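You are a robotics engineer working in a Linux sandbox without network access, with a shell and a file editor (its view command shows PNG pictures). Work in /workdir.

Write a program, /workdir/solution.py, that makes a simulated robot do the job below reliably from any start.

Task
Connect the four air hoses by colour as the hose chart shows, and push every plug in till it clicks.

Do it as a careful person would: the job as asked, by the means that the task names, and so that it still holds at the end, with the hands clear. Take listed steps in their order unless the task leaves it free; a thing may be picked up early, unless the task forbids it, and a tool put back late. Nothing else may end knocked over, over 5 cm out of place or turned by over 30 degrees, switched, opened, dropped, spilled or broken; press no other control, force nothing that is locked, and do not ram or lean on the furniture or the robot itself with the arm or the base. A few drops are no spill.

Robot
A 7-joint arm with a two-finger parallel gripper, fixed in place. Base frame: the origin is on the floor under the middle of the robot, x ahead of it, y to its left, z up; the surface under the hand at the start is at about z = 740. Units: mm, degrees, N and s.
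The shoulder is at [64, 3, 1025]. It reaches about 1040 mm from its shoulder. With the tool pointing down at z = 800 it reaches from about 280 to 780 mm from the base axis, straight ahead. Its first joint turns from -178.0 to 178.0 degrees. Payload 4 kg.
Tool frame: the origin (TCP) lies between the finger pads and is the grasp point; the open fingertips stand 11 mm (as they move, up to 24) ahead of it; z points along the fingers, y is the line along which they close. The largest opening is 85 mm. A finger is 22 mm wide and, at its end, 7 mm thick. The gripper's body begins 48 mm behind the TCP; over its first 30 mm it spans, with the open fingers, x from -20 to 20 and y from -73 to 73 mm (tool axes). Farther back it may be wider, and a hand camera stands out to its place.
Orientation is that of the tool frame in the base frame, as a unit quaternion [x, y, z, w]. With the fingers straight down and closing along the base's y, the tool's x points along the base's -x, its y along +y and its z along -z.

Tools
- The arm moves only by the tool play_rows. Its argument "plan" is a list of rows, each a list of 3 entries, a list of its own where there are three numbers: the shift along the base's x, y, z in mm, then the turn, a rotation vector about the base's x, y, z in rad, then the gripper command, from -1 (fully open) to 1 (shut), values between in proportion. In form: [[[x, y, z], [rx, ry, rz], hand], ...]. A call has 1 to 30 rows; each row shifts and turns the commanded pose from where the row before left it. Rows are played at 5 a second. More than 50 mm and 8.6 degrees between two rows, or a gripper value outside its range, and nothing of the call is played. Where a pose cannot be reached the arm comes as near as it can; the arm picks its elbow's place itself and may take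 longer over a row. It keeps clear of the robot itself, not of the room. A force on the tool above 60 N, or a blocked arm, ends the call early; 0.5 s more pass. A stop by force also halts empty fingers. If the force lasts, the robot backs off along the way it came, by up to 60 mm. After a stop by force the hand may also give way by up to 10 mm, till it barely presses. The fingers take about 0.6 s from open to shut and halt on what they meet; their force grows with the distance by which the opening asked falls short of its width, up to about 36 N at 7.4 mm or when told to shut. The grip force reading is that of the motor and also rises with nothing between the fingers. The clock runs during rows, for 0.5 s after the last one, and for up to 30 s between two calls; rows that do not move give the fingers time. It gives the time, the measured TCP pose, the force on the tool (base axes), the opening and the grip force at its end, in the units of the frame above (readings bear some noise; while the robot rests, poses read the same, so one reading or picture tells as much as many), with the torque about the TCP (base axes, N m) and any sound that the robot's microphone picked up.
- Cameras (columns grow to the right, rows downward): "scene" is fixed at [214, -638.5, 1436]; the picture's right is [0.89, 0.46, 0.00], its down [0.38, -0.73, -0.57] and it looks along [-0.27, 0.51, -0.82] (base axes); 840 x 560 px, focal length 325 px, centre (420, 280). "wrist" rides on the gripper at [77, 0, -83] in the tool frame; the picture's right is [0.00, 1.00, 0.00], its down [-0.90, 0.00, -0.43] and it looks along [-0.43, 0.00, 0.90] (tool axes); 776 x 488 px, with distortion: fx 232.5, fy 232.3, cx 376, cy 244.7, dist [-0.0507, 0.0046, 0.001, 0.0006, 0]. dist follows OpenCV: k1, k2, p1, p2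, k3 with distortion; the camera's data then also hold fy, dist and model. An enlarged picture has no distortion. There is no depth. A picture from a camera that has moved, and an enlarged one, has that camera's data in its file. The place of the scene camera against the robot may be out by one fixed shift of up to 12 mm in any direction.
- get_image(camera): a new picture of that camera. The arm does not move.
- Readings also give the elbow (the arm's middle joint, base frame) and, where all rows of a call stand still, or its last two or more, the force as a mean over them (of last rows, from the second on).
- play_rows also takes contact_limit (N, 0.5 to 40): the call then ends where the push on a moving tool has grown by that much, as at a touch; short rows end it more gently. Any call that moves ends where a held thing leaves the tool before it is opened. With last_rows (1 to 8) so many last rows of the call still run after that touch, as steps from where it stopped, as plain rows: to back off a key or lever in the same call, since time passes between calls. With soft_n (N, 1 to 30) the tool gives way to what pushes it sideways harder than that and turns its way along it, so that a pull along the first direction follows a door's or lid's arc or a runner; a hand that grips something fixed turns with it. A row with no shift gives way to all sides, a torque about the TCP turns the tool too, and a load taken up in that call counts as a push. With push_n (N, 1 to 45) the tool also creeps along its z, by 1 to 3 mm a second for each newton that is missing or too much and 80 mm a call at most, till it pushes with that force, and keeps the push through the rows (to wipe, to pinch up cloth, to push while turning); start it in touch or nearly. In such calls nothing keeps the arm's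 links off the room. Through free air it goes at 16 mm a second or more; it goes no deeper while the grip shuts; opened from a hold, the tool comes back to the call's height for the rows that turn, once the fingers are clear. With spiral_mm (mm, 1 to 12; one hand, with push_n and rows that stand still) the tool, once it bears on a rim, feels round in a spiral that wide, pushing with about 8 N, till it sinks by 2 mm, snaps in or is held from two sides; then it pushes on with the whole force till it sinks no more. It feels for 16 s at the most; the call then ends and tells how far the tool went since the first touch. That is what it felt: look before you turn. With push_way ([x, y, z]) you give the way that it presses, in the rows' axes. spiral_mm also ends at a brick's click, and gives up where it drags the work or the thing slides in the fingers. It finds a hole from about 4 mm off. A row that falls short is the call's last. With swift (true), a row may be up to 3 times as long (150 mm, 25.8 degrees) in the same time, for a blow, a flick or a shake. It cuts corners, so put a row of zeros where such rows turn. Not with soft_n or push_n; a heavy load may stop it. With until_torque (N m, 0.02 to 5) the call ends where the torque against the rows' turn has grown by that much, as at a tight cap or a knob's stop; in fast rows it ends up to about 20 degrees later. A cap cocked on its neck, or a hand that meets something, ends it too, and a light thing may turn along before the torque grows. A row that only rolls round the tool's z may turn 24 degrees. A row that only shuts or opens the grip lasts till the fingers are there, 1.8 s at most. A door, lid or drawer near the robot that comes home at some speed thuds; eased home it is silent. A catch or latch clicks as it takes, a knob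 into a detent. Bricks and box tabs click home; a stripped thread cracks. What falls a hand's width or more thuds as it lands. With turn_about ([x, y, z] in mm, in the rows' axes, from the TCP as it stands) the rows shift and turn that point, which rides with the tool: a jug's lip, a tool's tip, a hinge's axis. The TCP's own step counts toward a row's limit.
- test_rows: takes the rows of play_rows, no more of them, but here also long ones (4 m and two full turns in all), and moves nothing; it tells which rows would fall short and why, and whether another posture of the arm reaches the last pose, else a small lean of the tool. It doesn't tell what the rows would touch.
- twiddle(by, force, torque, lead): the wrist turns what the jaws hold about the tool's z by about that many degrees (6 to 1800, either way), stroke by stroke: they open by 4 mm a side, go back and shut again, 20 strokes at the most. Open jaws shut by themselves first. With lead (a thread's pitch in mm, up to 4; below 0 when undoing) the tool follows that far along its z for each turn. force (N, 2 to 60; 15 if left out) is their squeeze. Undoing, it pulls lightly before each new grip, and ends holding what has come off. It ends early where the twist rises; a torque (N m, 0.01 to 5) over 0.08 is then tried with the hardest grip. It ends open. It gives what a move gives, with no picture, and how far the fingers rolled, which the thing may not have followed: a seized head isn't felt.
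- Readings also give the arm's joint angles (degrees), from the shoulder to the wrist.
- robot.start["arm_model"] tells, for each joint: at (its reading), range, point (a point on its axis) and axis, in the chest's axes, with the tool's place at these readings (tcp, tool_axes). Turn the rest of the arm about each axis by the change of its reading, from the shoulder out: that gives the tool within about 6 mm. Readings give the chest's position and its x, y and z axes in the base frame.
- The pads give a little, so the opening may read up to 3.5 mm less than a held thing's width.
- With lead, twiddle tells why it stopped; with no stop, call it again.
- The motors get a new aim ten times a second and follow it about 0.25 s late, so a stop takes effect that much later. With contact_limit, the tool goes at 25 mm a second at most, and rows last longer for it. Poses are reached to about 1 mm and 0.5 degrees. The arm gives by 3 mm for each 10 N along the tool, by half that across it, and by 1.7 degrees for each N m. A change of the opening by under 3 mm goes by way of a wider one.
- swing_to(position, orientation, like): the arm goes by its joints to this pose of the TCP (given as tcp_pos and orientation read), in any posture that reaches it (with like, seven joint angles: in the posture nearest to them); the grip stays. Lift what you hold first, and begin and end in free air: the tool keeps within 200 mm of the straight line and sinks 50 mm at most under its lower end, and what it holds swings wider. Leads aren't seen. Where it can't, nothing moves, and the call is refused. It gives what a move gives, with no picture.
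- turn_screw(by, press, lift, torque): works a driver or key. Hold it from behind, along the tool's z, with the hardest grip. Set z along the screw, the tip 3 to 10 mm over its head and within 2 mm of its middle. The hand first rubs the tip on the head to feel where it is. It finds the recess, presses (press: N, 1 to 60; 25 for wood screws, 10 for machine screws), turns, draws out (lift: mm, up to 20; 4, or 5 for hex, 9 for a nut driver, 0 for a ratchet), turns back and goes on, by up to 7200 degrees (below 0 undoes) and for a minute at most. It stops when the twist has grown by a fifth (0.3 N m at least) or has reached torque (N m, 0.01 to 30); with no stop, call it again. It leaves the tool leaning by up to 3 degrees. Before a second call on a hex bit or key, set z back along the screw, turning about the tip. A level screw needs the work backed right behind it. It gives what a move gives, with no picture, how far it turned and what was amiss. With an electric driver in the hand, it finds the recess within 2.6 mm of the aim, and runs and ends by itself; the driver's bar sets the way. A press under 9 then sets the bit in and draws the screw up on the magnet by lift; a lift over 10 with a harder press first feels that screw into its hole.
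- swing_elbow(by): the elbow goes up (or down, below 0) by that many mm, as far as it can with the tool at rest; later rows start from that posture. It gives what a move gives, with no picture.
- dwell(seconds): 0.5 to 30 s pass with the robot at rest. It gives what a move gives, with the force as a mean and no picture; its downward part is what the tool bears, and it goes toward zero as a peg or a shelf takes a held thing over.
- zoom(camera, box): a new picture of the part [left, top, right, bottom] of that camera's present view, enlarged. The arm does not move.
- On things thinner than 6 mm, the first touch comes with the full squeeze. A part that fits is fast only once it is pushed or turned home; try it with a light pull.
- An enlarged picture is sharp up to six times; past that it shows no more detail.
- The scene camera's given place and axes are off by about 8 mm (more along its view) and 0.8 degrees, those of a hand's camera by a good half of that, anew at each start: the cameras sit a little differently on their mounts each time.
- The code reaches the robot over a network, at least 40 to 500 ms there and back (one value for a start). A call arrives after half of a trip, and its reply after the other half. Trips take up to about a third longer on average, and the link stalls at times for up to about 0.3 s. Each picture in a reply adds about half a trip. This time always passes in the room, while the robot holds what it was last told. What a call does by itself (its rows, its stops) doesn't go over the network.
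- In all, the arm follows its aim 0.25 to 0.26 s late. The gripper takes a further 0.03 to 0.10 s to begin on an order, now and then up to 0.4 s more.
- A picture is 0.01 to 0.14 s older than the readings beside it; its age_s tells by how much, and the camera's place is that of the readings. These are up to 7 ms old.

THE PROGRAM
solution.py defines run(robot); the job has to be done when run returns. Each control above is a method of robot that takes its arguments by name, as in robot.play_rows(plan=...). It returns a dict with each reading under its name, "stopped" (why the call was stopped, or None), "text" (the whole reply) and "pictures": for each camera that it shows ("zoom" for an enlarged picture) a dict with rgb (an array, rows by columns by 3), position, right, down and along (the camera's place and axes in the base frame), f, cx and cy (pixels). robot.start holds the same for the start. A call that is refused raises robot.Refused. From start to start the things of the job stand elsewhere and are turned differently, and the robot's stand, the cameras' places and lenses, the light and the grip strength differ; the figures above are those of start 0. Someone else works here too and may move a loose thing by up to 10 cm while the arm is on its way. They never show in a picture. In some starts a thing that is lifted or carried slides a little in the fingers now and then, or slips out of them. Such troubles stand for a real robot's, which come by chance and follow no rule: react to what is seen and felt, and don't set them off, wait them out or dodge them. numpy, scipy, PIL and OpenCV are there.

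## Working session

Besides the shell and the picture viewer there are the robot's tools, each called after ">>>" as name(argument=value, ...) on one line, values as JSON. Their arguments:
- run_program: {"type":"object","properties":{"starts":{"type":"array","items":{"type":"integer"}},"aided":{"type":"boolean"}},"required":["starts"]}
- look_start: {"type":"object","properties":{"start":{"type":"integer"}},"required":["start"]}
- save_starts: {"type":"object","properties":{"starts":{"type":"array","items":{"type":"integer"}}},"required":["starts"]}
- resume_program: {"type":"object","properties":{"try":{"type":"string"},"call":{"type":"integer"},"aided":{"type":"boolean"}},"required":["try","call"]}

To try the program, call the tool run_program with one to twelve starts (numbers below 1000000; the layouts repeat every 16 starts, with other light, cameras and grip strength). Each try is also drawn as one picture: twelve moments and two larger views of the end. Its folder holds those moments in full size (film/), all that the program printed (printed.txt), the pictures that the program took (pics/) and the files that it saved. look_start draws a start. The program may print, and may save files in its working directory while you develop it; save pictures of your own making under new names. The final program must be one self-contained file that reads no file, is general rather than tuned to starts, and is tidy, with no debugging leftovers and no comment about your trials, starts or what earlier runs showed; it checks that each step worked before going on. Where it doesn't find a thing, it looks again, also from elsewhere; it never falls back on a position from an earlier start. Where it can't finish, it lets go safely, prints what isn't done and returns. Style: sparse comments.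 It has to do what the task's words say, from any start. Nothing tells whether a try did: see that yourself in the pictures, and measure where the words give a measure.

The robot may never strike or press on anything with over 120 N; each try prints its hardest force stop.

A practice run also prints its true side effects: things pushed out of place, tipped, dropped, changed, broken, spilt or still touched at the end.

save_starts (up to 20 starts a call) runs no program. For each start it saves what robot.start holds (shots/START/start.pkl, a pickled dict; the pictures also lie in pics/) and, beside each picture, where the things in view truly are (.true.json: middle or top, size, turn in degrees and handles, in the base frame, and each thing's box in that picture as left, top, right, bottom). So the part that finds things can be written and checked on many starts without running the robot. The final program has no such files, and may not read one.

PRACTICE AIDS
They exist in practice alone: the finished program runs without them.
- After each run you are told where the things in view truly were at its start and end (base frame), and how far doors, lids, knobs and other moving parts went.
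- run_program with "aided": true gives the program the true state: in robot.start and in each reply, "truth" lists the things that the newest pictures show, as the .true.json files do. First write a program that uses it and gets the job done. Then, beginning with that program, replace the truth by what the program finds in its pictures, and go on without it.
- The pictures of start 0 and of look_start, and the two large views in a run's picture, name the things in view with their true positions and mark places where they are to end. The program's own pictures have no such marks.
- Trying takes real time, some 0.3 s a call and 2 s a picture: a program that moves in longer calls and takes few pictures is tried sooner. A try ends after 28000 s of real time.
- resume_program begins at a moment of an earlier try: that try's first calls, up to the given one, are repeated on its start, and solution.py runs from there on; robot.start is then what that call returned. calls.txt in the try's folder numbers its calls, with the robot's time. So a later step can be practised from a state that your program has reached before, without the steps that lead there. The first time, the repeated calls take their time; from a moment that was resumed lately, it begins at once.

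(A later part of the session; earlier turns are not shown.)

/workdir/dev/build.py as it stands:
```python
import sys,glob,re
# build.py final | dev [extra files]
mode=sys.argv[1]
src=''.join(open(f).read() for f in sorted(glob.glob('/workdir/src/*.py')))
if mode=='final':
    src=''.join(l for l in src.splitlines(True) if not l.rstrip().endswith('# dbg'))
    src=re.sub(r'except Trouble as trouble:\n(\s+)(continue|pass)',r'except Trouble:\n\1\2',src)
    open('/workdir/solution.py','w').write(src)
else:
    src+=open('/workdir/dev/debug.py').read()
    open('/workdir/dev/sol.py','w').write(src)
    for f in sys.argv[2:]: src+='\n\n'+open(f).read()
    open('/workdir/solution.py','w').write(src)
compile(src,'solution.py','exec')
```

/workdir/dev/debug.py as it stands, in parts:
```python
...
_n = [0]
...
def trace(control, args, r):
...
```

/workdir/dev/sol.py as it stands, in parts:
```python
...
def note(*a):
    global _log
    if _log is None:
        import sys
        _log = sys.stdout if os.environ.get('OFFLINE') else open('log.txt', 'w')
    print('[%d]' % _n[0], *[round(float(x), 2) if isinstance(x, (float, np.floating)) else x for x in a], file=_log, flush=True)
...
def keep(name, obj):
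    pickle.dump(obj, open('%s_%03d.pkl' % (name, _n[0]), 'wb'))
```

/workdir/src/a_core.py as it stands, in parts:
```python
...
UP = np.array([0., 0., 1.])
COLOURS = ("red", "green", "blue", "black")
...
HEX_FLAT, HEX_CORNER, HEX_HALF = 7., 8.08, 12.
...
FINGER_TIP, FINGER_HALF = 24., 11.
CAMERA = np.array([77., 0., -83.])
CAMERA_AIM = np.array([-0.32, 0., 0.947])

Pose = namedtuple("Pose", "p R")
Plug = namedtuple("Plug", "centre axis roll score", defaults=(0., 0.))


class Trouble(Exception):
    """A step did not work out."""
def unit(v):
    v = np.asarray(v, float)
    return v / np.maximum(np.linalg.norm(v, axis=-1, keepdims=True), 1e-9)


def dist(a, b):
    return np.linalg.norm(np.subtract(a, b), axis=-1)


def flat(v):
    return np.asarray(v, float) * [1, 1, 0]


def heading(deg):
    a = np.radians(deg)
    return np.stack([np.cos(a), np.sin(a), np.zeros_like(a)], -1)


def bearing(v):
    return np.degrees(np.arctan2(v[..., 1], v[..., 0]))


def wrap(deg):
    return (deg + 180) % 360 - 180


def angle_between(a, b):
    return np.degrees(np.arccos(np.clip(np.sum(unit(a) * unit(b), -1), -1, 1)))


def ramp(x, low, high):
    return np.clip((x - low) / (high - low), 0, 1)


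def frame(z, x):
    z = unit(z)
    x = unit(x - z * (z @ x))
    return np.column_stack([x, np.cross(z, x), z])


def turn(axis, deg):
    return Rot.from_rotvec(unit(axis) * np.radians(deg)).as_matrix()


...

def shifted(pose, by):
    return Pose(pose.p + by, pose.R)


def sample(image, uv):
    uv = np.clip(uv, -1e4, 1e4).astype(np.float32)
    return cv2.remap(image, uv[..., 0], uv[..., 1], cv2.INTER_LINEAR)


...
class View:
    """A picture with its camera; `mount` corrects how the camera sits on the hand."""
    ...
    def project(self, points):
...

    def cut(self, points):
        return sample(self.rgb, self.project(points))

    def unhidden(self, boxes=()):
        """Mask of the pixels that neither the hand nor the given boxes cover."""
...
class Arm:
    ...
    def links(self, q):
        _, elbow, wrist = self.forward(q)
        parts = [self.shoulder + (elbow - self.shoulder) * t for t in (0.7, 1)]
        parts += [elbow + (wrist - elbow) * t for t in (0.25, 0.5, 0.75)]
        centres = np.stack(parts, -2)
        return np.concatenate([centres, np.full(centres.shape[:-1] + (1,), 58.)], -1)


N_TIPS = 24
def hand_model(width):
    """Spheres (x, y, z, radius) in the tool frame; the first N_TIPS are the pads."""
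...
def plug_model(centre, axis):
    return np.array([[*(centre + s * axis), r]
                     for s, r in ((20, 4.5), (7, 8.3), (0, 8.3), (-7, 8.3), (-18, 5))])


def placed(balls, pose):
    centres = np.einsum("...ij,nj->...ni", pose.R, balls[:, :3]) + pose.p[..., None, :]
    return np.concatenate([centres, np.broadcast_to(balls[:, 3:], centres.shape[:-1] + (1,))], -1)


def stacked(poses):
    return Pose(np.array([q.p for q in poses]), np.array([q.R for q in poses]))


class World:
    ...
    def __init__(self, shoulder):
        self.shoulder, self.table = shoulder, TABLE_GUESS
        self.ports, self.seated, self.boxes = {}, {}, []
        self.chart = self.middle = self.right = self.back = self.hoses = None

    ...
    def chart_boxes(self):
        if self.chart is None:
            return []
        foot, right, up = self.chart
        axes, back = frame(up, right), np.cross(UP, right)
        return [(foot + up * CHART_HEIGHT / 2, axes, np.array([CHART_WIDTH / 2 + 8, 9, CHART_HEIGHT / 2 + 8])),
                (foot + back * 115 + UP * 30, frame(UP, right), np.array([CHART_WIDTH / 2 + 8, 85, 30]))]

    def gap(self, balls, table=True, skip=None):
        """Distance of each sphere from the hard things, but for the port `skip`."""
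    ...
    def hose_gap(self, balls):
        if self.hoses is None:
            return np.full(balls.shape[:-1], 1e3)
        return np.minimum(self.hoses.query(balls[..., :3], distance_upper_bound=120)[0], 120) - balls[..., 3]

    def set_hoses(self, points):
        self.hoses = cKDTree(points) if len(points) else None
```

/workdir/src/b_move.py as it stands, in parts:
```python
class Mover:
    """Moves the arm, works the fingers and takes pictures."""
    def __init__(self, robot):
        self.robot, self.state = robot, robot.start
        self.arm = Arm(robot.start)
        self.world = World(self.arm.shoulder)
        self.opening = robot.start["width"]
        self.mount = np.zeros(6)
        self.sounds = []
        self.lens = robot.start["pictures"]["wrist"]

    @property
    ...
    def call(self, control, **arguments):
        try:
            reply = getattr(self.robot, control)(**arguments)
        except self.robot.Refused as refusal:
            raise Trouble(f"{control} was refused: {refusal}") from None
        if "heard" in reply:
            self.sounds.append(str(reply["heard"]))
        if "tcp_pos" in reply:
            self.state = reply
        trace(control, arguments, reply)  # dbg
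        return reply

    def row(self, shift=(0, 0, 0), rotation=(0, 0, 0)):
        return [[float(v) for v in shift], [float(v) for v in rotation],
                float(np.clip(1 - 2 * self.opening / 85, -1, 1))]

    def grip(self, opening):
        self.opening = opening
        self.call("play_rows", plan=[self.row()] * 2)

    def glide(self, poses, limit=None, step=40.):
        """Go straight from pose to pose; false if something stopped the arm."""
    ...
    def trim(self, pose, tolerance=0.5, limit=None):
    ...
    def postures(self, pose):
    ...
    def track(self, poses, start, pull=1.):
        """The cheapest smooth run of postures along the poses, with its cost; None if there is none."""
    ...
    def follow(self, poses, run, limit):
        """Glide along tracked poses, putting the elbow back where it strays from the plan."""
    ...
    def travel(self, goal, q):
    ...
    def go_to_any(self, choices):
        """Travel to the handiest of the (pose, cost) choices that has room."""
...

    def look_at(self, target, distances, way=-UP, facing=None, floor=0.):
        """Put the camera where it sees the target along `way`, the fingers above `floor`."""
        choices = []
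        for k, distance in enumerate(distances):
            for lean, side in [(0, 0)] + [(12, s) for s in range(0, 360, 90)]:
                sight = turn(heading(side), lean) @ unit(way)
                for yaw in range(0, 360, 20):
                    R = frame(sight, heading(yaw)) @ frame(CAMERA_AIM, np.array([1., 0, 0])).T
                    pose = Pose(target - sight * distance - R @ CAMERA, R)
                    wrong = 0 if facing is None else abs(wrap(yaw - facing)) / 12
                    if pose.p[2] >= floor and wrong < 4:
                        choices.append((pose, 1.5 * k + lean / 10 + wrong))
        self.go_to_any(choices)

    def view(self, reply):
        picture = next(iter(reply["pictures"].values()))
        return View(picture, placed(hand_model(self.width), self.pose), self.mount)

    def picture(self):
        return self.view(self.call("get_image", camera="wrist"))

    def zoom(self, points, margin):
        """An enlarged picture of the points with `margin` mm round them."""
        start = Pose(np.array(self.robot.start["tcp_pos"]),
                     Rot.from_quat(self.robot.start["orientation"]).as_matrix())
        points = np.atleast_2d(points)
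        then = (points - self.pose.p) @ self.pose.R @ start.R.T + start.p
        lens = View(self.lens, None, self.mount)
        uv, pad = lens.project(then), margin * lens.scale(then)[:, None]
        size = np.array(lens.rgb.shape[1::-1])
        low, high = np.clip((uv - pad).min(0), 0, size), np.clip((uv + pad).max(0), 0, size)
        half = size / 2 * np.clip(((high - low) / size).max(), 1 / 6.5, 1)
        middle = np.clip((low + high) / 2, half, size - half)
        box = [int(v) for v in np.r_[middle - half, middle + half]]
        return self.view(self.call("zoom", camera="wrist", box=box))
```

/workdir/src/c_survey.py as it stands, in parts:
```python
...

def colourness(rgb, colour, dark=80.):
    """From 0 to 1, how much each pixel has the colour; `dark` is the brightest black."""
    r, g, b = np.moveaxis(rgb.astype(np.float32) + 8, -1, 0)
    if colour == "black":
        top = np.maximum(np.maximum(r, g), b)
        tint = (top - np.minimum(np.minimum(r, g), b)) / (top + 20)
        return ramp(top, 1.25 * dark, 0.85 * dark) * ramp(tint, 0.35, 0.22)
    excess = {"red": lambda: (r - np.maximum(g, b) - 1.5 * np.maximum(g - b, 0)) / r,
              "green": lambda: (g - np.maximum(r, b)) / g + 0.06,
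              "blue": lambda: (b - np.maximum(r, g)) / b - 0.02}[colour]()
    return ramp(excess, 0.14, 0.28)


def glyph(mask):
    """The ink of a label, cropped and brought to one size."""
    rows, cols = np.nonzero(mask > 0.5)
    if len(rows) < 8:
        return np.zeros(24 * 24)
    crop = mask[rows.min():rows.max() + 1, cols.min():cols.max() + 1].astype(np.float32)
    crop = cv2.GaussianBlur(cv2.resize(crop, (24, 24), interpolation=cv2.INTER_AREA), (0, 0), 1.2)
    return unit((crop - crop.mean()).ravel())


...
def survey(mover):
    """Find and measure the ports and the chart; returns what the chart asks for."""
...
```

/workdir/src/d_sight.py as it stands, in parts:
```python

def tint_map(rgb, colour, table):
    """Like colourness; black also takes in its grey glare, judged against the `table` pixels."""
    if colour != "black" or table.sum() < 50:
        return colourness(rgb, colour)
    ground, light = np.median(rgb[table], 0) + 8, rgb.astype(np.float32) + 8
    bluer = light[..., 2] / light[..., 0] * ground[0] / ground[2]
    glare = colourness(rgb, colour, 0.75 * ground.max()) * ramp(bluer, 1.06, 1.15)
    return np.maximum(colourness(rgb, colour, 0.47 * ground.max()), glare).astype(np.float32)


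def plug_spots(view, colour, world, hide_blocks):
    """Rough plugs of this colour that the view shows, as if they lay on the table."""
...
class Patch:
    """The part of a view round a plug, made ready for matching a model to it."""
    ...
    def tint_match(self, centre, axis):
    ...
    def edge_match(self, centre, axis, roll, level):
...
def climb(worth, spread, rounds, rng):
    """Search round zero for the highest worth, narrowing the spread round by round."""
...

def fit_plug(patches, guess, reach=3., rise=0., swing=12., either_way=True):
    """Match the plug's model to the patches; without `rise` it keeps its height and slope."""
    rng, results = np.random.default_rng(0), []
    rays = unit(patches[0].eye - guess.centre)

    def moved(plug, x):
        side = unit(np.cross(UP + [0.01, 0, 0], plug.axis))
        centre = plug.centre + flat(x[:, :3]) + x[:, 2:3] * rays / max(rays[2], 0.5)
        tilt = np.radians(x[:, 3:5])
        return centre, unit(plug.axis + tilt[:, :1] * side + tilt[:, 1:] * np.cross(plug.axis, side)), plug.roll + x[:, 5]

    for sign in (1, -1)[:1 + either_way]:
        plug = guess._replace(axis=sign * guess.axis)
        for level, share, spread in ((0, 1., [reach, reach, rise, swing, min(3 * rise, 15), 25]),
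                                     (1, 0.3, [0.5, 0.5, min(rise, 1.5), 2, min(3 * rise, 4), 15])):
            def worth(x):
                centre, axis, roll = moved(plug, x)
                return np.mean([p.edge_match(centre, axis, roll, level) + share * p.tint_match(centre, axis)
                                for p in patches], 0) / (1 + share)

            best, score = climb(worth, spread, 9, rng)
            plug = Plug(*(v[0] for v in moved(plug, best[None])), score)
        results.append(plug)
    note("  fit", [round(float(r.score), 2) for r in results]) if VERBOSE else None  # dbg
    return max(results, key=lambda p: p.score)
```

View /workdir/dev/t.png

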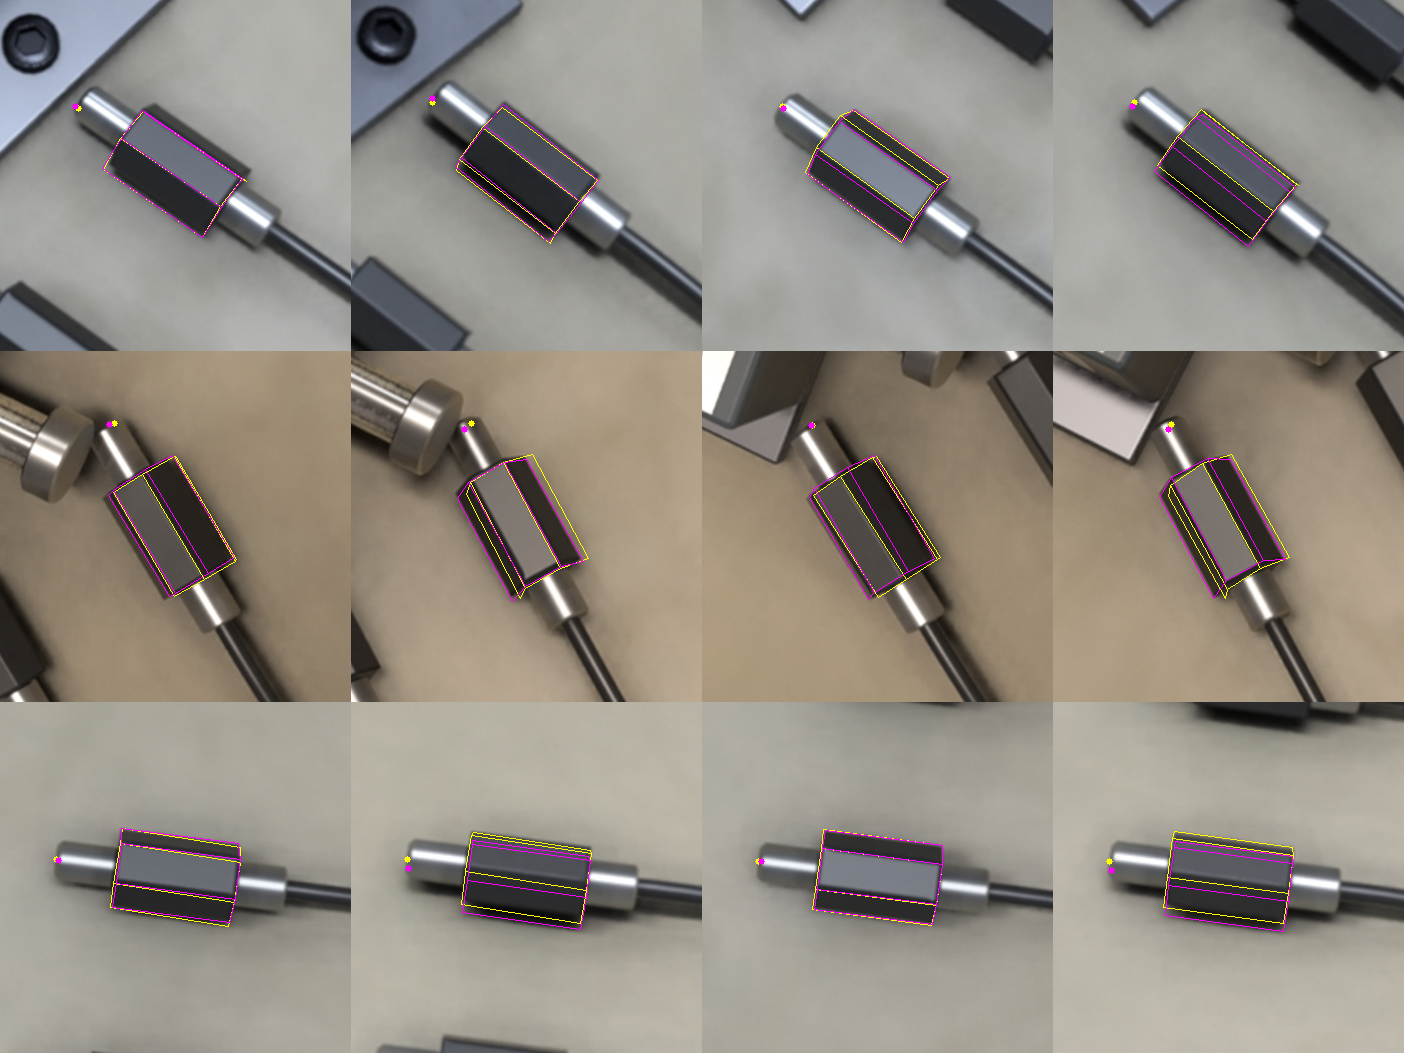

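```bash
cd /workdir && python3 - <<'E'
s=open('src/d_sight.py').read()
a=s.index('def fit_plug')
s=s[:a]+'''def match_plug(patches, guess, spread):
    """Match the plug's model to the patches.

    `spread` is how far it may be off: along and across its axis, along the first line of sight
    (mm), in heading and in slope (degrees).
    """
    rng, ray = np.random.default_rng(0), unit(patches[0].eye - guess.centre)

    def moved(x):
        side = unit(np.cross(UP + [0.01, 0, 0], plug.axis))
        centre = plug.centre + x[:, :3] @ np.array([plug.axis, side, ray])
        axis = unit(plug.axis + np.radians(x[:, 3:5]) @ np.array([side, np.cross(plug.axis, side)]))
        return centre, axis, plug.roll + x[:, 5]

    def worth(x):
        centre, axis, roll = moved(x)
        return np.mean([p.edge_match(centre, axis, roll, level) + share * p.tint_match(centre, axis)
                        for p in patches], 0) / (1 + share) + 0.012 * np.cos(np.radians(6 * roll))

    plug, level, share = guess, 0, 1.
    plug = Plug(*(v[0] for v in moved(climb(worth, [*spread, 25], 9, rng)[0][None])))
    level, share = 1, 0.3
    x = np.array([[0, t, 0, 0, 0, roll] for t in np.arange(-3, 3.1, 0.3) for roll in range(-30, 30, 5)])
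    plug = Plug(*(v[0] for v in moved(x[[worth(x).argmax()]])))
    best, score = climb(worth, [*np.minimum(spread, [0.5, 0.4, 1.5, 2, 4]), 6], 8, rng)
    return Plug(*(v[0] for v in moved(best[None])), score)


def fit_plug(views, spot, colour, world):
    """The plug at a spot, lying on the table or, if the views show so, raised above it."""
    patches = [Patch(view, spot.centre, colour) for view in views]
    ray = patches[0].eye - spot.centre
    ray /= ray[2]
    low = spot.centre + ray * (world.table + HEX_FLAT - spot.centre[2])
    ends = [Plug(low, sign * unit(flat(spot.axis))) for sign in (1, -1)]
    lying = max((match_plug(patches, end, (3, 3, 0, 12, 0)) for end in ends), key=lambda p: p.score)
    if len(views) == 1:
        return lying
    guesses = [lying._replace(centre=lying.centre + 2 * ray)]
    if lying.score < SURE:
        centres = low + np.arange(4, 150, 1.5)[:, None] * ray
        shown = [sample(tint_map(v.rgb, colour, v.unhidden() > 0), v.project(centres[:, None] + np.linspace(
            -7, 7, 5)[:, None] * spot.axis)).mean(1) for v in views[1:]]
        centre = centres[ndimage.gaussian_filter1d(np.mean(shown, 0), 2).argmax()]
        patches = [Patch(view, centre, colour) for view in views]
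        guesses = [Plug(centre, unit(end.axis + slope * UP)) for end in ends for slope in (0, -0.7, 0.7)]
    raised = max((match_plug(patches, guess, (2, 2, 4, 8, 14)) for guess in guesses), key=lambda p: p.score)
    higher = raised.centre[2] > world.table + HEX_FLAT + 1.5
    return raised if higher and raised.score > lying.score + 0.03 else lying


def hose_mask(view, colour):
    """The pixels that show a hose of this colour."""
    disc = cv2.getStructuringElement(cv2.MORPH_ELLIPSE, (15, 15))
    if colour == "black":
        light = view.rgb.max(2).astype(np.float32) + 8
        tinted = np.max([excess(view.rgb, c) for c in COLOURS[:3]], 0) > 0.17
        return (light < 0.66 * cv2.morphologyEx(light, cv2.MORPH_CLOSE, disc)) & ~tinted & (light < 125)
    more = cv2.GaussianBlur(excess(view.rgb, colour), (0, 0), 0.6)
    return (more > 0.1) & (cv2.morphologyEx(more, cv2.MORPH_TOPHAT, disc) > 0.11)


def trace_hose(views, colour, world):
    """Points in space at which the views agree on a hose of this colour."""
    masks = [hose_mask(view, colour) for view in views]
    clear = [view.unhidden(world.chart_boxes()[:1]) for view in views]
    apart = [cv2.distanceTransform((~mask).astype(np.uint8), cv2.DIST_L2, 3) for mask in masks]
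    heights, found = world.table + np.arange(2, 330, 2.), [np.zeros((0, 3))]
    for i, view in enumerate(views):
        inside = cv2.distanceTransform((masks[i] & (clear[i] > 0)).astype(np.uint8), cv2.DIST_L2, 3)
        rows, cols = np.nonzero((inside > 0) & (inside >= cv2.dilate(inside, np.ones((3, 3))) - 0.4))
        rays = view.rays(np.column_stack([cols, rows]))
        rays = rays[rays[:, 2] < -0.3][::1 + len(rows) // 5000]
        if not len(rays):
            continue
        points = view.pos + rays[:, None] * ((heights - view.pos[2]) / rays[:, 2:])[..., None]
        misfit, witnesses = np.zeros(points.shape[:2]), 0
        for j in set(range(len(views))) - {i}:
            uv = views[j].project(points)
            shown = (sample(clear[j], uv) > 0) & (views[j].depth(points) > 60)
            misfit += np.where(shown, np.minimum(sample(apart[j], uv), 6), 1.4)
            witnesses = witnesses + shown
        misfit += 9 * (witnesses == 0) + (heights > world.table + 8) * 0.7 + (heights - world.table) / 900
        points = points[np.arange(len(points)), misfit.argmin(1)]
        sure = np.take_along_axis(witnesses, misfit.argmin(1)[:, None], 1)[:, 0] > 1
        found.append(points[(misfit.min(1) < 2.6) & (sure | (points[:, 2] < world.table + 8))])
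    points = np.vstack(found)
    points = points[dist(flat(points), flat(world.middle)) < 650]
    solid = world.gap(np.column_stack([points, np.zeros(len(points))]), table=False)
    points = points[solid > (9 if colour == "black" else 0)]
    if len(points):
        points = points[cKDTree(points).query_ball_point(points, 9, return_length=True) >= 6]
    return points
'''
s=s.replace('''

def tint_map''','''
SURE, LIKELY = 0.6, 0.5


def tint_map''',1)
s=s.replace("\nSURE, LIKELY = 0.6, 0.5\n","",1)
open('src/d_sight.py','w').write(s)

s=open('src/c_survey.py').read()
a=s.index('def colourness');b=s.index('def glyph')
s=s[:a]+'''def excess(rgb, colour):
    r, g, b = np.moveaxis(rgb.astype(np.float32) + 8, -1, 0)
    if colour == "red":
        return (r - np.maximum(g, b) - 1.5 * np.maximum(g - b, 0)) / r
    if colour == "green":
        return (g - np.maximum(r, b)) / g + 0.06
    return (b - np.maximum(r, g)) / b - 0.02


def colourness(rgb, colour, dark=80.):
    """From 0 to 1, how much each pixel has the colour; `dark` is the brightest black."""
    if colour != "black":
        return ramp(excess(rgb, colour), 0.14, 0.28)
    top, low = rgb.max(-1).astype(np.float32) + 8, rgb.min(-1).astype(np.float32) + 8
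    return ramp(top, 1.25 * dark, 0.85 * dark) * ramp((top - low) / (top + 20), 0.35, 0.22)


'''+s[b:]
open('src/c_survey.py','w').write(s)

s=open('src/a_core.py').read()
s=s.replace('''    def cut(self, points):''','''    def rays(self, uv):
        xy = (uv - self.centre) / self.f
        if self.dist is not None and len(xy):
            xy = cv2.undistortPoints(xy[:, None], np.eye(3), np.array(self.dist))[:, 0]
        return unit(np.column_stack([xy, np.ones(len(xy))]) @ self.axes.T)

    def cut(self, points):''')
s=s.replace('''CAMERA_AIM = np.array([-0.32, 0., 0.947])
''','''CAMERA_AXES = np.array([[0, -0.903, -0.429], [1, 0, 0], [0, -0.429, 0.903]])
CAMERA_AIM = np.array([-0.32, 0., 0.947])
SEATED, TETHER = 12., 340.
SURE, LIKELY = 0.6, 0.5
''')
s=s.replace('''        self.ports, self.seated, self.boxes = {}, {}, []
''','''        self.ports, self.seated, self.boxes, self.traces = {}, {}, [], {}
''')
s=s.replace('''    def set_hoses(self, points):
        self.hoses = cKDTree(points) if len(points) else None''','''    def mind_hoses(self, but=None, without=None):
        """Choose the traced hoses to keep clear of: all but one colour, or all but one plug."""
        points = np.vstack([np.zeros((0, 3))] + [p for c, p in self.traces.items() if c != but])
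        if without is not None:
            along = np.clip((points - without.centre) @ without.axis, -17, 17)
            points = points[dist(points, without.centre + along[:, None] * without.axis) > 12]
        self.hoses = cKDTree(points) if len(points) else None

    def top_near(self, place, reach):
        """The height of the highest hose or block within reach of a place."""
        points = np.vstack([self.middle] + list(self.traces.values()))
        return max(points[dist(flat(points), flat(place)) < reach, 2].max(initial=0), self.middle[2] + 35)''')
open('src/a_core.py','w').write(s)

s=open('src/b_move.py').read()
a=s.index('    def look_at');b=s.index('    def view(')
s=s[:a]+'''    def look_at(self, target, distances, way=-UP, facing=None, floor=0., show=None):
        """Put the camera where it sees the target along `way`, the fingers above `floor`.

        It is turned so that the hand hides few of the points `show`.
        """
        choices = []
        for k, distance in enumerate(distances):
            for lean, side in [(0, 0)] + [(12, s) for s in range(0, 360, 90)]:
                sight = turn(heading(side), lean) @ unit(way)
                eye = target - sight * distance
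                for yaw in range(0, 360, 20):
                    R = frame(sight, heading(yaw)) @ frame(CAMERA_AIM, np.array([1., 0, 0])).T
                    pose = Pose(eye - R @ CAMERA, R)
                    wrong = 0 if facing is None else abs(wrap(yaw - facing)) / 12
                    if pose.p[2] < floor or wrong >= 4:
                        continue
                    if show is not None:
                        x, y, z = ((show - eye) @ R @ CAMERA_AXES).T
                        hidden = (y > 0.06 * z + 0.75 * np.maximum(abs(x) - 0.3 * z, 0)) | (abs(y) > 0.9 * z)
                        wrong += 8 * np.mean(hidden | (abs(x) > 1.35 * z))
                    choices.append((pose, 1.5 * k + lean / 10 + wrong))
        self.go_to_any(choices)

'''+s[b:]
open('src/b_move.py','w').write(s)
E
python3 - <<'E'
import json,numpy as np
j=json.load(open('/workdir/start0/pics/000_wrist.json'));print({k:j[k] for k in ('right','down','along','position')})
E
cat > src/e_plan.py <<'E'


def holding(lean, flip=1, back=0.):
    """A plug in the tool frame: its middle and axes (free side, across, nose).

    With `lean` 0 the fingers come square to its axis; with 55 they come from over its tail.
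    """
    s, c = np.sin(np.radians(lean)), np.cos(np.radians(lean))
    nose, free = np.array([flip * c, 0, s]), np.array([flip * s, 0, -c])
    depth = FINGER_TIP * c + FINGER_HALF * abs(s) - 6
    return Pose((16 * s + back) * nose - depth * free, frame(nose, free))


def plug_axes(yaw, dip):
    s, c = np.sin(np.radians(dip)), np.cos(np.radians(dip))
    return frame(heading(yaw) * c - UP * s, heading(yaw) * s + UP * c)


def tool_for(hold, centre, axes):
    R = axes @ hold.R.T
    return Pose(centre - R @ hold.p, R)


def stance(plug):
    """A plug's heading and how far its nose dips, in degrees."""
    return bearing(plug.axis), -np.degrees(np.arcsin(plug.axis[2]))


class Planner:
    """Chooses grips and ways; costs are about 1 for each thing that is a bit awkward."""

    def __init__(self, mover):
        self.mover, self.world = mover, mover.world

    def crowding(self, balls):
        """How deep the spheres press into hoses."""
        depth = np.maximum(6 - self.world.hose_gap(balls), 0)
        return np.sqrt(depth.max()) * 0.5 + depth.max(-1).mean() / 12

    def awkwardness(self, *poses):
        costs = [self.mover.postures(pose)[1].min(initial=np.inf) for pose in poses]
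        return np.mean(costs)

    def pick_cost(self, hold, opening, centre, axes):
        pose = tool_for(hold, centre, axes)
        hand = placed(hand_model(opening), pose)
        way = hand + np.outer([0, 15, 40, 80, 130], [0, 0, 1, 0])[:, None]
        room = np.minimum(self.world.gap(way, table=False), way[..., 2] - way[..., 3] - self.world.table + 2)
        pads, rest = room[:, :N_TIPS].min(), room[:, N_TIPS:].min()
        if pads < 0.5 or rest < 2.5:
            return np.inf
        closing = np.array([placed(hand_model(w)[:N_TIPS], pose) for w in np.linspace(8, opening, 4)])
        pinch = 7 * ramp(self.world.hose_gap(closing).min(), 4, 1)
        tight = 2 * ramp(self.world.gap(way[:, :N_TIPS], table=False).min(), 4, 0.5) + 2 * ramp(rest, 10, 2.5)
        return pinch + tight + self.crowding(way[:, N_TIPS:]) + self.awkwardness(pose, shifted(pose, 80 * UP))

    def picks(self, plug, leans):
        """(cost, hold, opening) for each lean and side of the camera in which the plug can be taken."""
        self.world.mind_hoses(without=plug)
        axes, found = plug_axes(*stance(plug)), {}
        for lean, flip in itertools.product(leans, (1, -1)):
            options = [(self.pick_cost(holding(lean, flip, back), opening, plug.centre, axes)
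                        + abs(back) / 5 + (28 - opening) / 6, holding(lean, flip, back), opening)
                       for back, opening in ((0, 28), (0, 22), (6, 28), (6, 22), (-4, 28))]
            best = min(options, key=lambda o: o[0])
            if np.isfinite(best[0]):
                found[lean, flip] = best
        return found

    def seat(self, hold, name, yaw):
        return tool_for(hold, self.world.ports[name] + SEATED * UP, plug_axes(yaw, 90))

    def seat_cost(self, hold, name, yaw):
        pose = self.seat(hold, name, yaw)
        way = [shifted(pose, UP * h) for h in (0, 30, 70, 120)]
        way += [shifted(pose, -pose.R[:, 2] * d) for d in (30, 70, 120)]
        hand = placed(hand_model(26), stacked(way))
        room = self.world.gap(hand, skip=name).min()
        if room < 6:
            return np.inf
        return 2 * ramp(room, 14, 6) + self.crowding(hand) + self.awkwardness(way[0], way[3], way[-1])

    def seats(self, colour, name, hold):
        """(cost, yaw) of the ways to put the held plug into a port."""
        self.world.mind_hoses(but=colour)
        costs = [(self.seat_cost(hold, name, yaw), yaw) for yaw in np.arange(0, 360, 15.)]
        return sorted(c for c in costs if np.isfinite(c[0]))

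    def carry(self, colour, hold, start, end, joints, before=(), after=()):
        """(cost, poses, postures) of the best way for a held plug between two (centre, yaw, dip)."""
        world, best = self.world, None
        world.mind_hoses(but=colour)
        anchors = [world.ports[n] + 35 * UP for n, c in world.seated.items() if c == colour]
        model = np.vstack([hand_model(16), plug_model(hold.p, hold.R[:, 2])])
        short = wrap(end[1] - start[1])
        turns = [short] + [short - 360 * np.sign(short)] * int(abs(short) > 110)
        for swing, rise in itertools.product(turns, (75, 120, 165, 210, 255)):
            height = max(world.middle[2] + rise, start[0][2], end[0][2])
            a, b = flat(start[0]) + height * UP, flat(end[0]) + height * UP
            n = int(max(dist(a, b) / 35, (abs(swing) + abs(end[2] - start[2])) / 12)) + 1
            path = [(start[0] + (a - start[0]) * t, *start[1:]) for t in steps(dist(start[0], a))]
            path += [(a + (b - a) * t, start[1] + swing * t, start[2] + (end[2] - start[2]) * t)
                     for t in np.arange(1, n + 1) / n]
            path += [(b + (end[0] - b) * t, *end[1:]) for t in steps(dist(end[0], b))]
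            taut = max([dist(c, anchor) - TETHER for c, _, _ in path[2:] for anchor in anchors], default=-99)
            poses = [tool_for(hold, centre, plug_axes(yaw, dip)) for centre, yaw, dip in path]
            balls = placed(model, stacked([q for q, (c, _, _) in zip(poses, path) if c[2] > height - 1]))
            room = world.gap(balls).min()
            if room < 12 or taut > max([dist(start[0], anchor) - TETHER + 12 for anchor in anchors] + [0]):
                continue
            cost = rise / 150 + abs(swing) / 120 + 2 * self.crowding(balls + [0, 0, 0, 8]) + ramp(room, 30, 12)
            if best is None or cost < best[0]:
                run = self.mover.track([*before, *poses, *after], joints, 0.3 if before else 4)
                if run and (best is None or cost + run[1] / 4 < best[0]):
                    best = cost + run[1] / 4, poses, run[0]
        return best

    def approach(self, pose):
        """Poses from free air straight down to a pose."""
        rise = max(self.world.top_near(pose.p - 80 * pose.R[:, 2], 260) + 60 - pose.p[2], 90)
        return [shifted(pose, UP * rise * (1 - t)) for t in [0, *steps(rise)]]

    def direct(self, colour, plugs, names):
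        """The best way to take one of the plugs and put it into one of the ports, or None."""
        seats, options = {}, []
        for plug in plugs:
            for (lean, flip), (cost, hold, opening) in self.picks(plug, (55, 45, 35, 20)).items():
                for name in names:
                    if (name, lean, flip) not in seats:
                        seats[name, lean, flip] = self.seats(colour, name, holding(lean, flip))
                    far = dist(plug.centre, self.world.ports[name]) / 100
                    for more, yaw in seats[name, lean, flip][:5]:
                        total = cost + more + far + (55 - lean) / 25
                        options.append((total, total + abs(wrap(yaw - stance(plug)[0])) / 120,
                                        plug, hold, opening, name, yaw))
        best = None
        for total, least, plug, hold, opening, name, yaw in sorted(options, key=lambda o: o[1])[:30]:
            if best and least + 1.5 > best.cost:
                break
            down = self.approach(tool_for(hold, plug.centre, plug_axes(*stance(plug))))
            goal = self.world.ports[name] + HOVER * UP, yaw, 90
            way = self.carry(colour, hold, (plug.centre, *stance(plug)), goal, self.mover.joints,
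                             down, [self.seat(hold, name, yaw)])
            if way and (best is None or total + way[0] < best.cost):
                best = Move(total + way[0], plug, hold, opening, down, way[2], goal, name)
        return best
E
cat > src/f_work.py <<'E'


class Worker:
    """Does the job, plug by plug."""

    def __init__(self, robot):
        self.mover = Mover(robot)
        self.world = self.mover.world
        self.planner = Planner(self.mover)
        self.links, self.last_seen = {}, {}

    def free_ports(self, colour):
        return [name for name in self.links[colour] if name not in self.world.seated]

    def look_over(self, place, k):
        """Go to the k-th of three places from which to see `place` and the ports."""
        world = self.world
        aim = flat(0.6 * place + 0.4 * world.middle) + UP * (world.table + 40)
        out = world.right * np.sign((place - world.middle) @ world.right)
        way = -UP + (-0.2 * out, 0.12 * out + 0.28 * world.back, 0.12 * out - 0.22 * world.back)[k]
        show = [place] * 4 + [place + 70 * heading(a) for a in (0., 90., 180., 270.)]
        show += [world.middle + world.right * u + UP * 100 for u in (-90, 0, 90)]
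        self.mover.look_at(aim, (400, 440, 480), way, None, world.top_near(aim, 500) + 60, np.array(show))
        return self.mover.picture()

    def spots(self, view, colour, place):
        """Likely loose plugs in a view, the best first."""
        found = plug_spots(view, colour, self.world, colour == "black")
        tops = [self.world.ports[n] + UP * h for n in self.world.seated for h in (5, 20, 35)]
        found = [s for s in found if all(angle_between(s.centre - view.pos, t - view.pos) > 1.6 for t in tops)]
        return sorted(found, key=lambda s: dist(s.centre, place) / 1200 - s.score)

    def inspect(self, colour, place):
        """Trace the hoses round a place from three sides; returns the loose plugs of one colour."""
        wanted, views, close = len(self.free_ports(colour)), [], []
        for k in range(3):
            views.append(self.look_over(place, k))
            if k == 0:
                for spot in self.spots(views[0], colour, place)[:wanted + 1]:
                    if spot.score > 0.45 and dist(spot.centre, place) < 350:
                        close.append((spot, []))
            for spot, zooms in close:
                zooms.append(self.mover.zoom(np.array([spot.centre, spot.centre + 25 * UP]), 45))
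        self.world.traces = {c: trace_hose(views, c, self.world) for c in COLOURS}
        plugs = [fit_plug(zooms, spot, colour, self.world) for spot, zooms in close]
        note("inspect", colour, [(p.centre.round(1).tolist(), np.round(stance(p)).tolist(), round(float(p.score), 2)) for p in plugs], {c: (len(p), int(p[:, 2].max(initial=0))) for c, p in self.world.traces.items()})  # dbg
        keep("inspect", dict(colour=colour, place=place, views=[(v.picture, v.hand) for v in views], close=[(tuple(s), [(v.picture, v.hand) for v in z]) for s, z in close], seated=self.world.seated, joints=self.mover.joints))  # dbg
        self.world.mind_hoses()
        for other in COLOURS:
            seen = [s for s in self.spots(views[0], other, place) if s.score > 0.7][:2]
            if seen and other != colour:
                self.last_seen[other] = np.mean([s.centre for s in seen], 0)
        return sorted([p for p in plugs if p.score > LIKELY], key=lambda p: -p.score)[:wanted]

    def find(self, colour):
        world = self.world
        places = [self.last_seen[colour]] if colour in self.last_seen else []
        places += [flat(world.middle) + UP * world.table + world.right * u + world.back * v
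                   for u, v in ((-240, 0), (240, 0), (0, -60), (-380, 0), (380, 0))]
        for place in places:
            spots = [s for s in self.spots(self.look_over(place, 0), colour, place) if s.score > 0.5]
            if spots:
                plugs = self.inspect(colour, spots[0].centre)
                if plugs:
                    self.last_seen[colour] = np.mean([p.centre for p in plugs], 0)
                    return plugs
        raise Trouble(f"no loose {colour} plug was found")

    def take(self, colour, move):
        """Grip the plug; returns how it sits in the hand."""
        mover, plug = self.mover, move.plug
        mover.grip(move.opening)
        self.world.mind_hoses()
        mover.travel(move.down[0], move.postures[0])
        near = shifted(move.down[-1], 40 * UP)
        if not mover.glide([near], 4):
            raise Trouble("the hand met something on its way down")
        view = mover.zoom(plug.centre, 40)
        keep("near", dict(colour=colour, plug=tuple(plug), view=(view.picture, view.hand)))  # dbg
        seen = match_plug([Patch(view, plug.centre, colour)], plug, (2.5, 2.5, 0, 5, 0))
        note("near", seen.centre - plug.centre, angle_between(seen.axis, plug.axis), seen.score)  # dbg
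        if seen.score < LIKELY:
            raise Trouble(f"the {colour} plug is no longer where it was")
        pose = tool_for(move.hold, seen.centre, plug_axes(*stance(seen)))
        mover.glide([shifted(pose, 12 * UP)], 4)
        mover.trim(shifted(pose, 12 * UP))
        mover.glide([pose], 3, 3.)
        note("down", mover.pose.p - pose.p, mover.state["stopped"])  # dbg
        if dist(mover.pose.p, pose.p) > 2.5:
            raise Trouble("the fingers met something beside the plug")
        middle = (seen.centre - mover.pose.p) @ mover.pose.R * [1, 0, 1]
        nose = seen.axis @ mover.pose.R * [1, 0, 1]
        mover.grip(0)
        note("width", mover.width, mover.state["contact_force"])  # dbg
        if not 12 < mover.width < 17.3:
            raise Trouble(f"the fingers did not close on the {colour} plug alone")
        return Pose(middle, frame(nose, move.hold.R[:, 0]))

    def bring(self, colour, hold, goal):
        """Carry the held plug to (centre, yaw, dip)."""
        mover = self.mover
        pose = mover.pose
        axes = pose.R @ hold.R
        yaw = bearing(np.cross(UP, axes[:, 1]))
        dip = np.degrees(np.arctan2(-axes[2, 2], axes[2, 0]))
        way = self.planner.carry(colour, hold, (pose.p + pose.R @ hold.p, yaw, dip), goal, mover.joints)
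        if way is None:
            raise Trouble("no free way for the plug")
        arrived = mover.follow(way[1], way[2], 4)
        note("carried", arrived, mover.width, mover.state["stopped"], mover.pose.p - way[1][-1].p)  # dbg
        if mover.width < 12:
            raise Trouble(f"the {colour} plug slipped from the fingers")
        if not arrived:
            raise Trouble("the plug was held up on its way")

    def clicked(self, since):
        events = [s for s in self.mover.sounds[since:] if "snap" in s or "click" in s or "pop" in s]
        return bool(events) and "pop" not in events[-1]

    def insert(self, colour, hold, name, yaw):
        mover = self.mover
        seat = self.planner.seat(hold, name, yaw)
        mover.trim(shifted(seat, (HOVER - SEATED) * UP), 0.4)
        view = mover.zoom(np.array([self.world.ports[name], self.world.ports[name] + 50 * UP]), 22)
        keep("hover", dict(colour=colour, hold=tuple(hold), pose=tuple(mover.pose), name=name, view=(view.picture, view.hand)))  # dbg
        since = len(mover.sounds)
        mover.glide([shifted(seat, 5 * UP)], 4, 2.)
        short = mover.pose.p[2] - seat.p[2]
        note("touch", mover.pose.p - seat.p, mover.state["contact_force"])  # dbg
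        feel = {"spiral_mm": 5} if short > 7.5 else {}
        reply = mover.call("play_rows", plan=[mover.row()] * 5, push_n=14, push_way=[0, 0, -1], **feel)
        note("pushed", mover.pose.p - seat.p, mover.state["contact_force"], mover.sounds[since:], reply["stopped"])  # dbg
        if not self.clicked(since):
            raise Trouble(f"the {colour} plug did not click into port {name}")
        self.world.seated[name] = colour

    def withdraw(self):
        """Let go and back out the way the fingers point, then up into free air."""
        mover = self.mover
        mover.grip(26)
        out = shifted(mover.pose, -mover.pose.R[:, 2] * 110)
        mover.glide([out], 5)
        height = self.world.top_near(out.p, 260) + 60
        if out.p[2] < height:
            mover.glide([shifted(out, UP * (height - out.p[2]))], 5)

    def connect_one(self, colour):
        plugs = self.find(colour)
        move = self.planner.direct(colour, plugs, self.free_ports(colour))
        if move is None:
            raise Trouble(f"the {colour} plug cannot be reached")
        note("PLAN", colour, move.name, "cost", move.cost, "lean", np.degrees(np.arcsin(move.hold.R[2, 2])), "flip", np.sign(move.hold.R[0, 2]), "open", move.opening, "yaw", wrap(move.goal[1] - bearing(self.world.right)), move.plug.centre)  # dbg
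        try:
            hold = self.take(colour, move)
            self.bring(colour, hold, move.goal)
            self.insert(colour, hold, move.name, move.goal[1])
        finally:
            self.withdraw()

    def work(self):
        self.mover.grip(28)
        self.links = survey(self.mover)
        keep("world", dict(ports=self.world.ports, back=self.world.back, chart=self.world.chart, mount=self.mover.mount, links=self.links))  # dbg
        self.connect_all()

    def connect_all(self):
        for colour in COLOURS:
            for _ in range(4):
                if self.free_ports(colour):
                    try:
                        self.connect_one(colour)
                    except Trouble as trouble:
                        note("TROUBLE", trouble)  # dbg
                        continue


def run(robot):
    worker = Worker(robot)
    worker.work()
    print(worker.world.seated)
E
python3 - <<'E'
s=open('/workdir/src/a_core.py').read()
s=s.replace('SEATED, TETHER = 12., 340.','SEATED, HOVER, TETHER = 12., 34., 340.')
s=s.replace('''defaults=(0., 0.))
''','''defaults=(0., 0.))
Move = namedtuple("Move", "cost plug hold opening down postures goal name")
''')
s=s.replace('''def shifted(''','''def steps(length, step=40.):
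    n = int(length / step) + 1
    return np.arange(1, n + 1) / n


def shifted(''')
open('/workdir/src/a_core.py','w').write(s)
E
python3 dev/build.py dev
```

```text
{'right': [0.0011, 1.0, 0.0004], 'down': [0.9027, -0.0012, 0.4303], 'along': [0.4303, -0.0002, -0.9027], 'position': [378.9, -9.3, 1139.6]}
```

```bash
cd /workdir && cat >> dev/debug.py <<'E'
def snapshot(worker):
    m = worker.mover
    def plain(o): return {k: v for k, v in vars(o).items() if k not in ('mover', 'world', 'planner', 'robot', 'arm', 'hoses', 'start', 'lens', 'state')}
    keep('snap', dict(worker=plain(worker), world=plain(worker.world), mover=plain(m), state={k: v for k, v in m.state.items() if k != 'pictures'}))
    if not os.path.exists('start.pkl'): pickle.dump(m.start, open('start.pkl', 'wb'))
class _Shim:
    def __init__(self, robot, start): self._r, self.start = robot, start
    def __getattr__(self, k): return getattr(self._r, k)
def restore(robot, path):
    d = pickle.load(open(path, 'rb'))
    w = Worker(_Shim(robot, pickle.load(open(os.path.dirname(path) + '/start.pkl', 'rb'))))
    vars(w).update(d['worker']); vars(w.world).update(d['world']); vars(w.mover).update(d['mover']); w.mover.state = d['state']
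    w.world.mind_hoses()
    _n[0] = int(path[-7:-4])
    return w
E
python3 - <<'E'
s=open('/workdir/src/b_move.py').read()
s=s.replace("self.robot, self.state = robot, robot.start","self.robot, self.start, self.state = robot, robot.start, robot.start")
s=s.replace('''np.array(self.robot.start["tcp_pos"]),
                     Rot.from_quat(self.robot.start["orientation"]).as_matrix())''','''np.array(self.start["tcp_pos"]), Rot.from_quat(self.start["orientation"]).as_matrix())''')
s=s.replace('''        self.lens = robot.start["pictures"]["wrist"]
''','').replace("lens = View(self.lens, None, self.mount)",'lens = View(self.start["pictures"]["wrist"], None, self.mount)')
s=s.replace('''        except self.robot.Refused as refusal:
''','''        except self.robot.Refused as refusal:
            trace(control, arguments, {"refused": refusal})  # dbg
''')
open('/workdir/src/b_move.py','w').write(s)
s=open('/workdir/src/f_work.py').read()
s=s.replace('''        plugs = self.find(colour)
        move =''','''        snapshot(self)  # dbg
        plugs = self.find(colour)
        move =''')
open('/workdir/src/f_work.py','w').write(s)
E
python3 dev/build.py dev; head -8 runs/011_start0/calls.txt | cut -c1-150
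```

```text
1 1.5 s play_rows
2 5.5 s swing_to
3 9.2 s swing_to
4 9.4 s get_image
5 11.9 s swing_to
6 12.2 s zoom
7 16.7 s swing_to
8 19.8 s swing_to
```

>>> run_program(starts=[0], aided=true)

```text
start 0: the program ran to its end; ended at 935 s after 391 calls; force stops 0; side effects: none; picture: runs/012_start0/film.png
truly, at the start (base frame, mm): blue air hose middle [580.0, -82.0, 743.0]; blue hose plug middle [516.0, -185.0, 747.0], turned 56.0 degrees; blue hose plug middle [558.0, -201.0, 747.0], turned 77.0 degrees; red air hose middle [586.0, -14.0, 744.0]; red hose plug middle [480.0, -72.0, 747.0], turned 113.0 degrees; red hose plug middle [509.0, -107.0, 747.0], turned -156.0 degrees; green air hose middle [99.0, -559.0, 743.0]; green hose plug middle [89.0, -439.0, 747.0], turned 92.0 degrees; green hose plug middle [133.0, -444.0, 747.0], turned 29.0 degrees; black air hose middle [150.0, -646.0, 752.0]; black hose plug middle [185.0, -531.0, 747.0], turned 160.0 degrees; black hose plug middle [217.0, -548.0, 747.0], turned 151.0 degrees
truly, at the end (base frame, mm): blue air hose middle [389.0, -384.0, 850.0]; blue hose plug middle [286.0, -328.0, 807.0], turned 0.0 degrees; blue hose plug middle [504.0, -336.0, 808.0], turned 60.0 degrees; red air hose middle [394.0, -307.0, 794.0]; red hose plug middle [383.0, -162.0, 771.0], turned 164.0 degrees; red hose plug middle [462.0, -378.0, 809.0], turned 45.0 degrees; green air hose middle [336.0, -432.0, 810.0]; green hose plug middle [421.0, -420.0, 808.0], turned 41.0 degrees; green hose plug middle [244.0, -370.0, 807.0], turned -177.0 degrees; black air hose middle [150.0, -646.0, 752.0]; black hose plug middle [185.0, -531.0, 747.0], turned 160.0 degrees; black hose plug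 middle [217.0, -548.0, 747.0], turned 151.0 degrees; hose chart middle [581.0, -562.0, 873.0], turned -121.0 degrees
{'D': 'green', '3': 'green', '1': 'blue', 'C': 'blue'}
```

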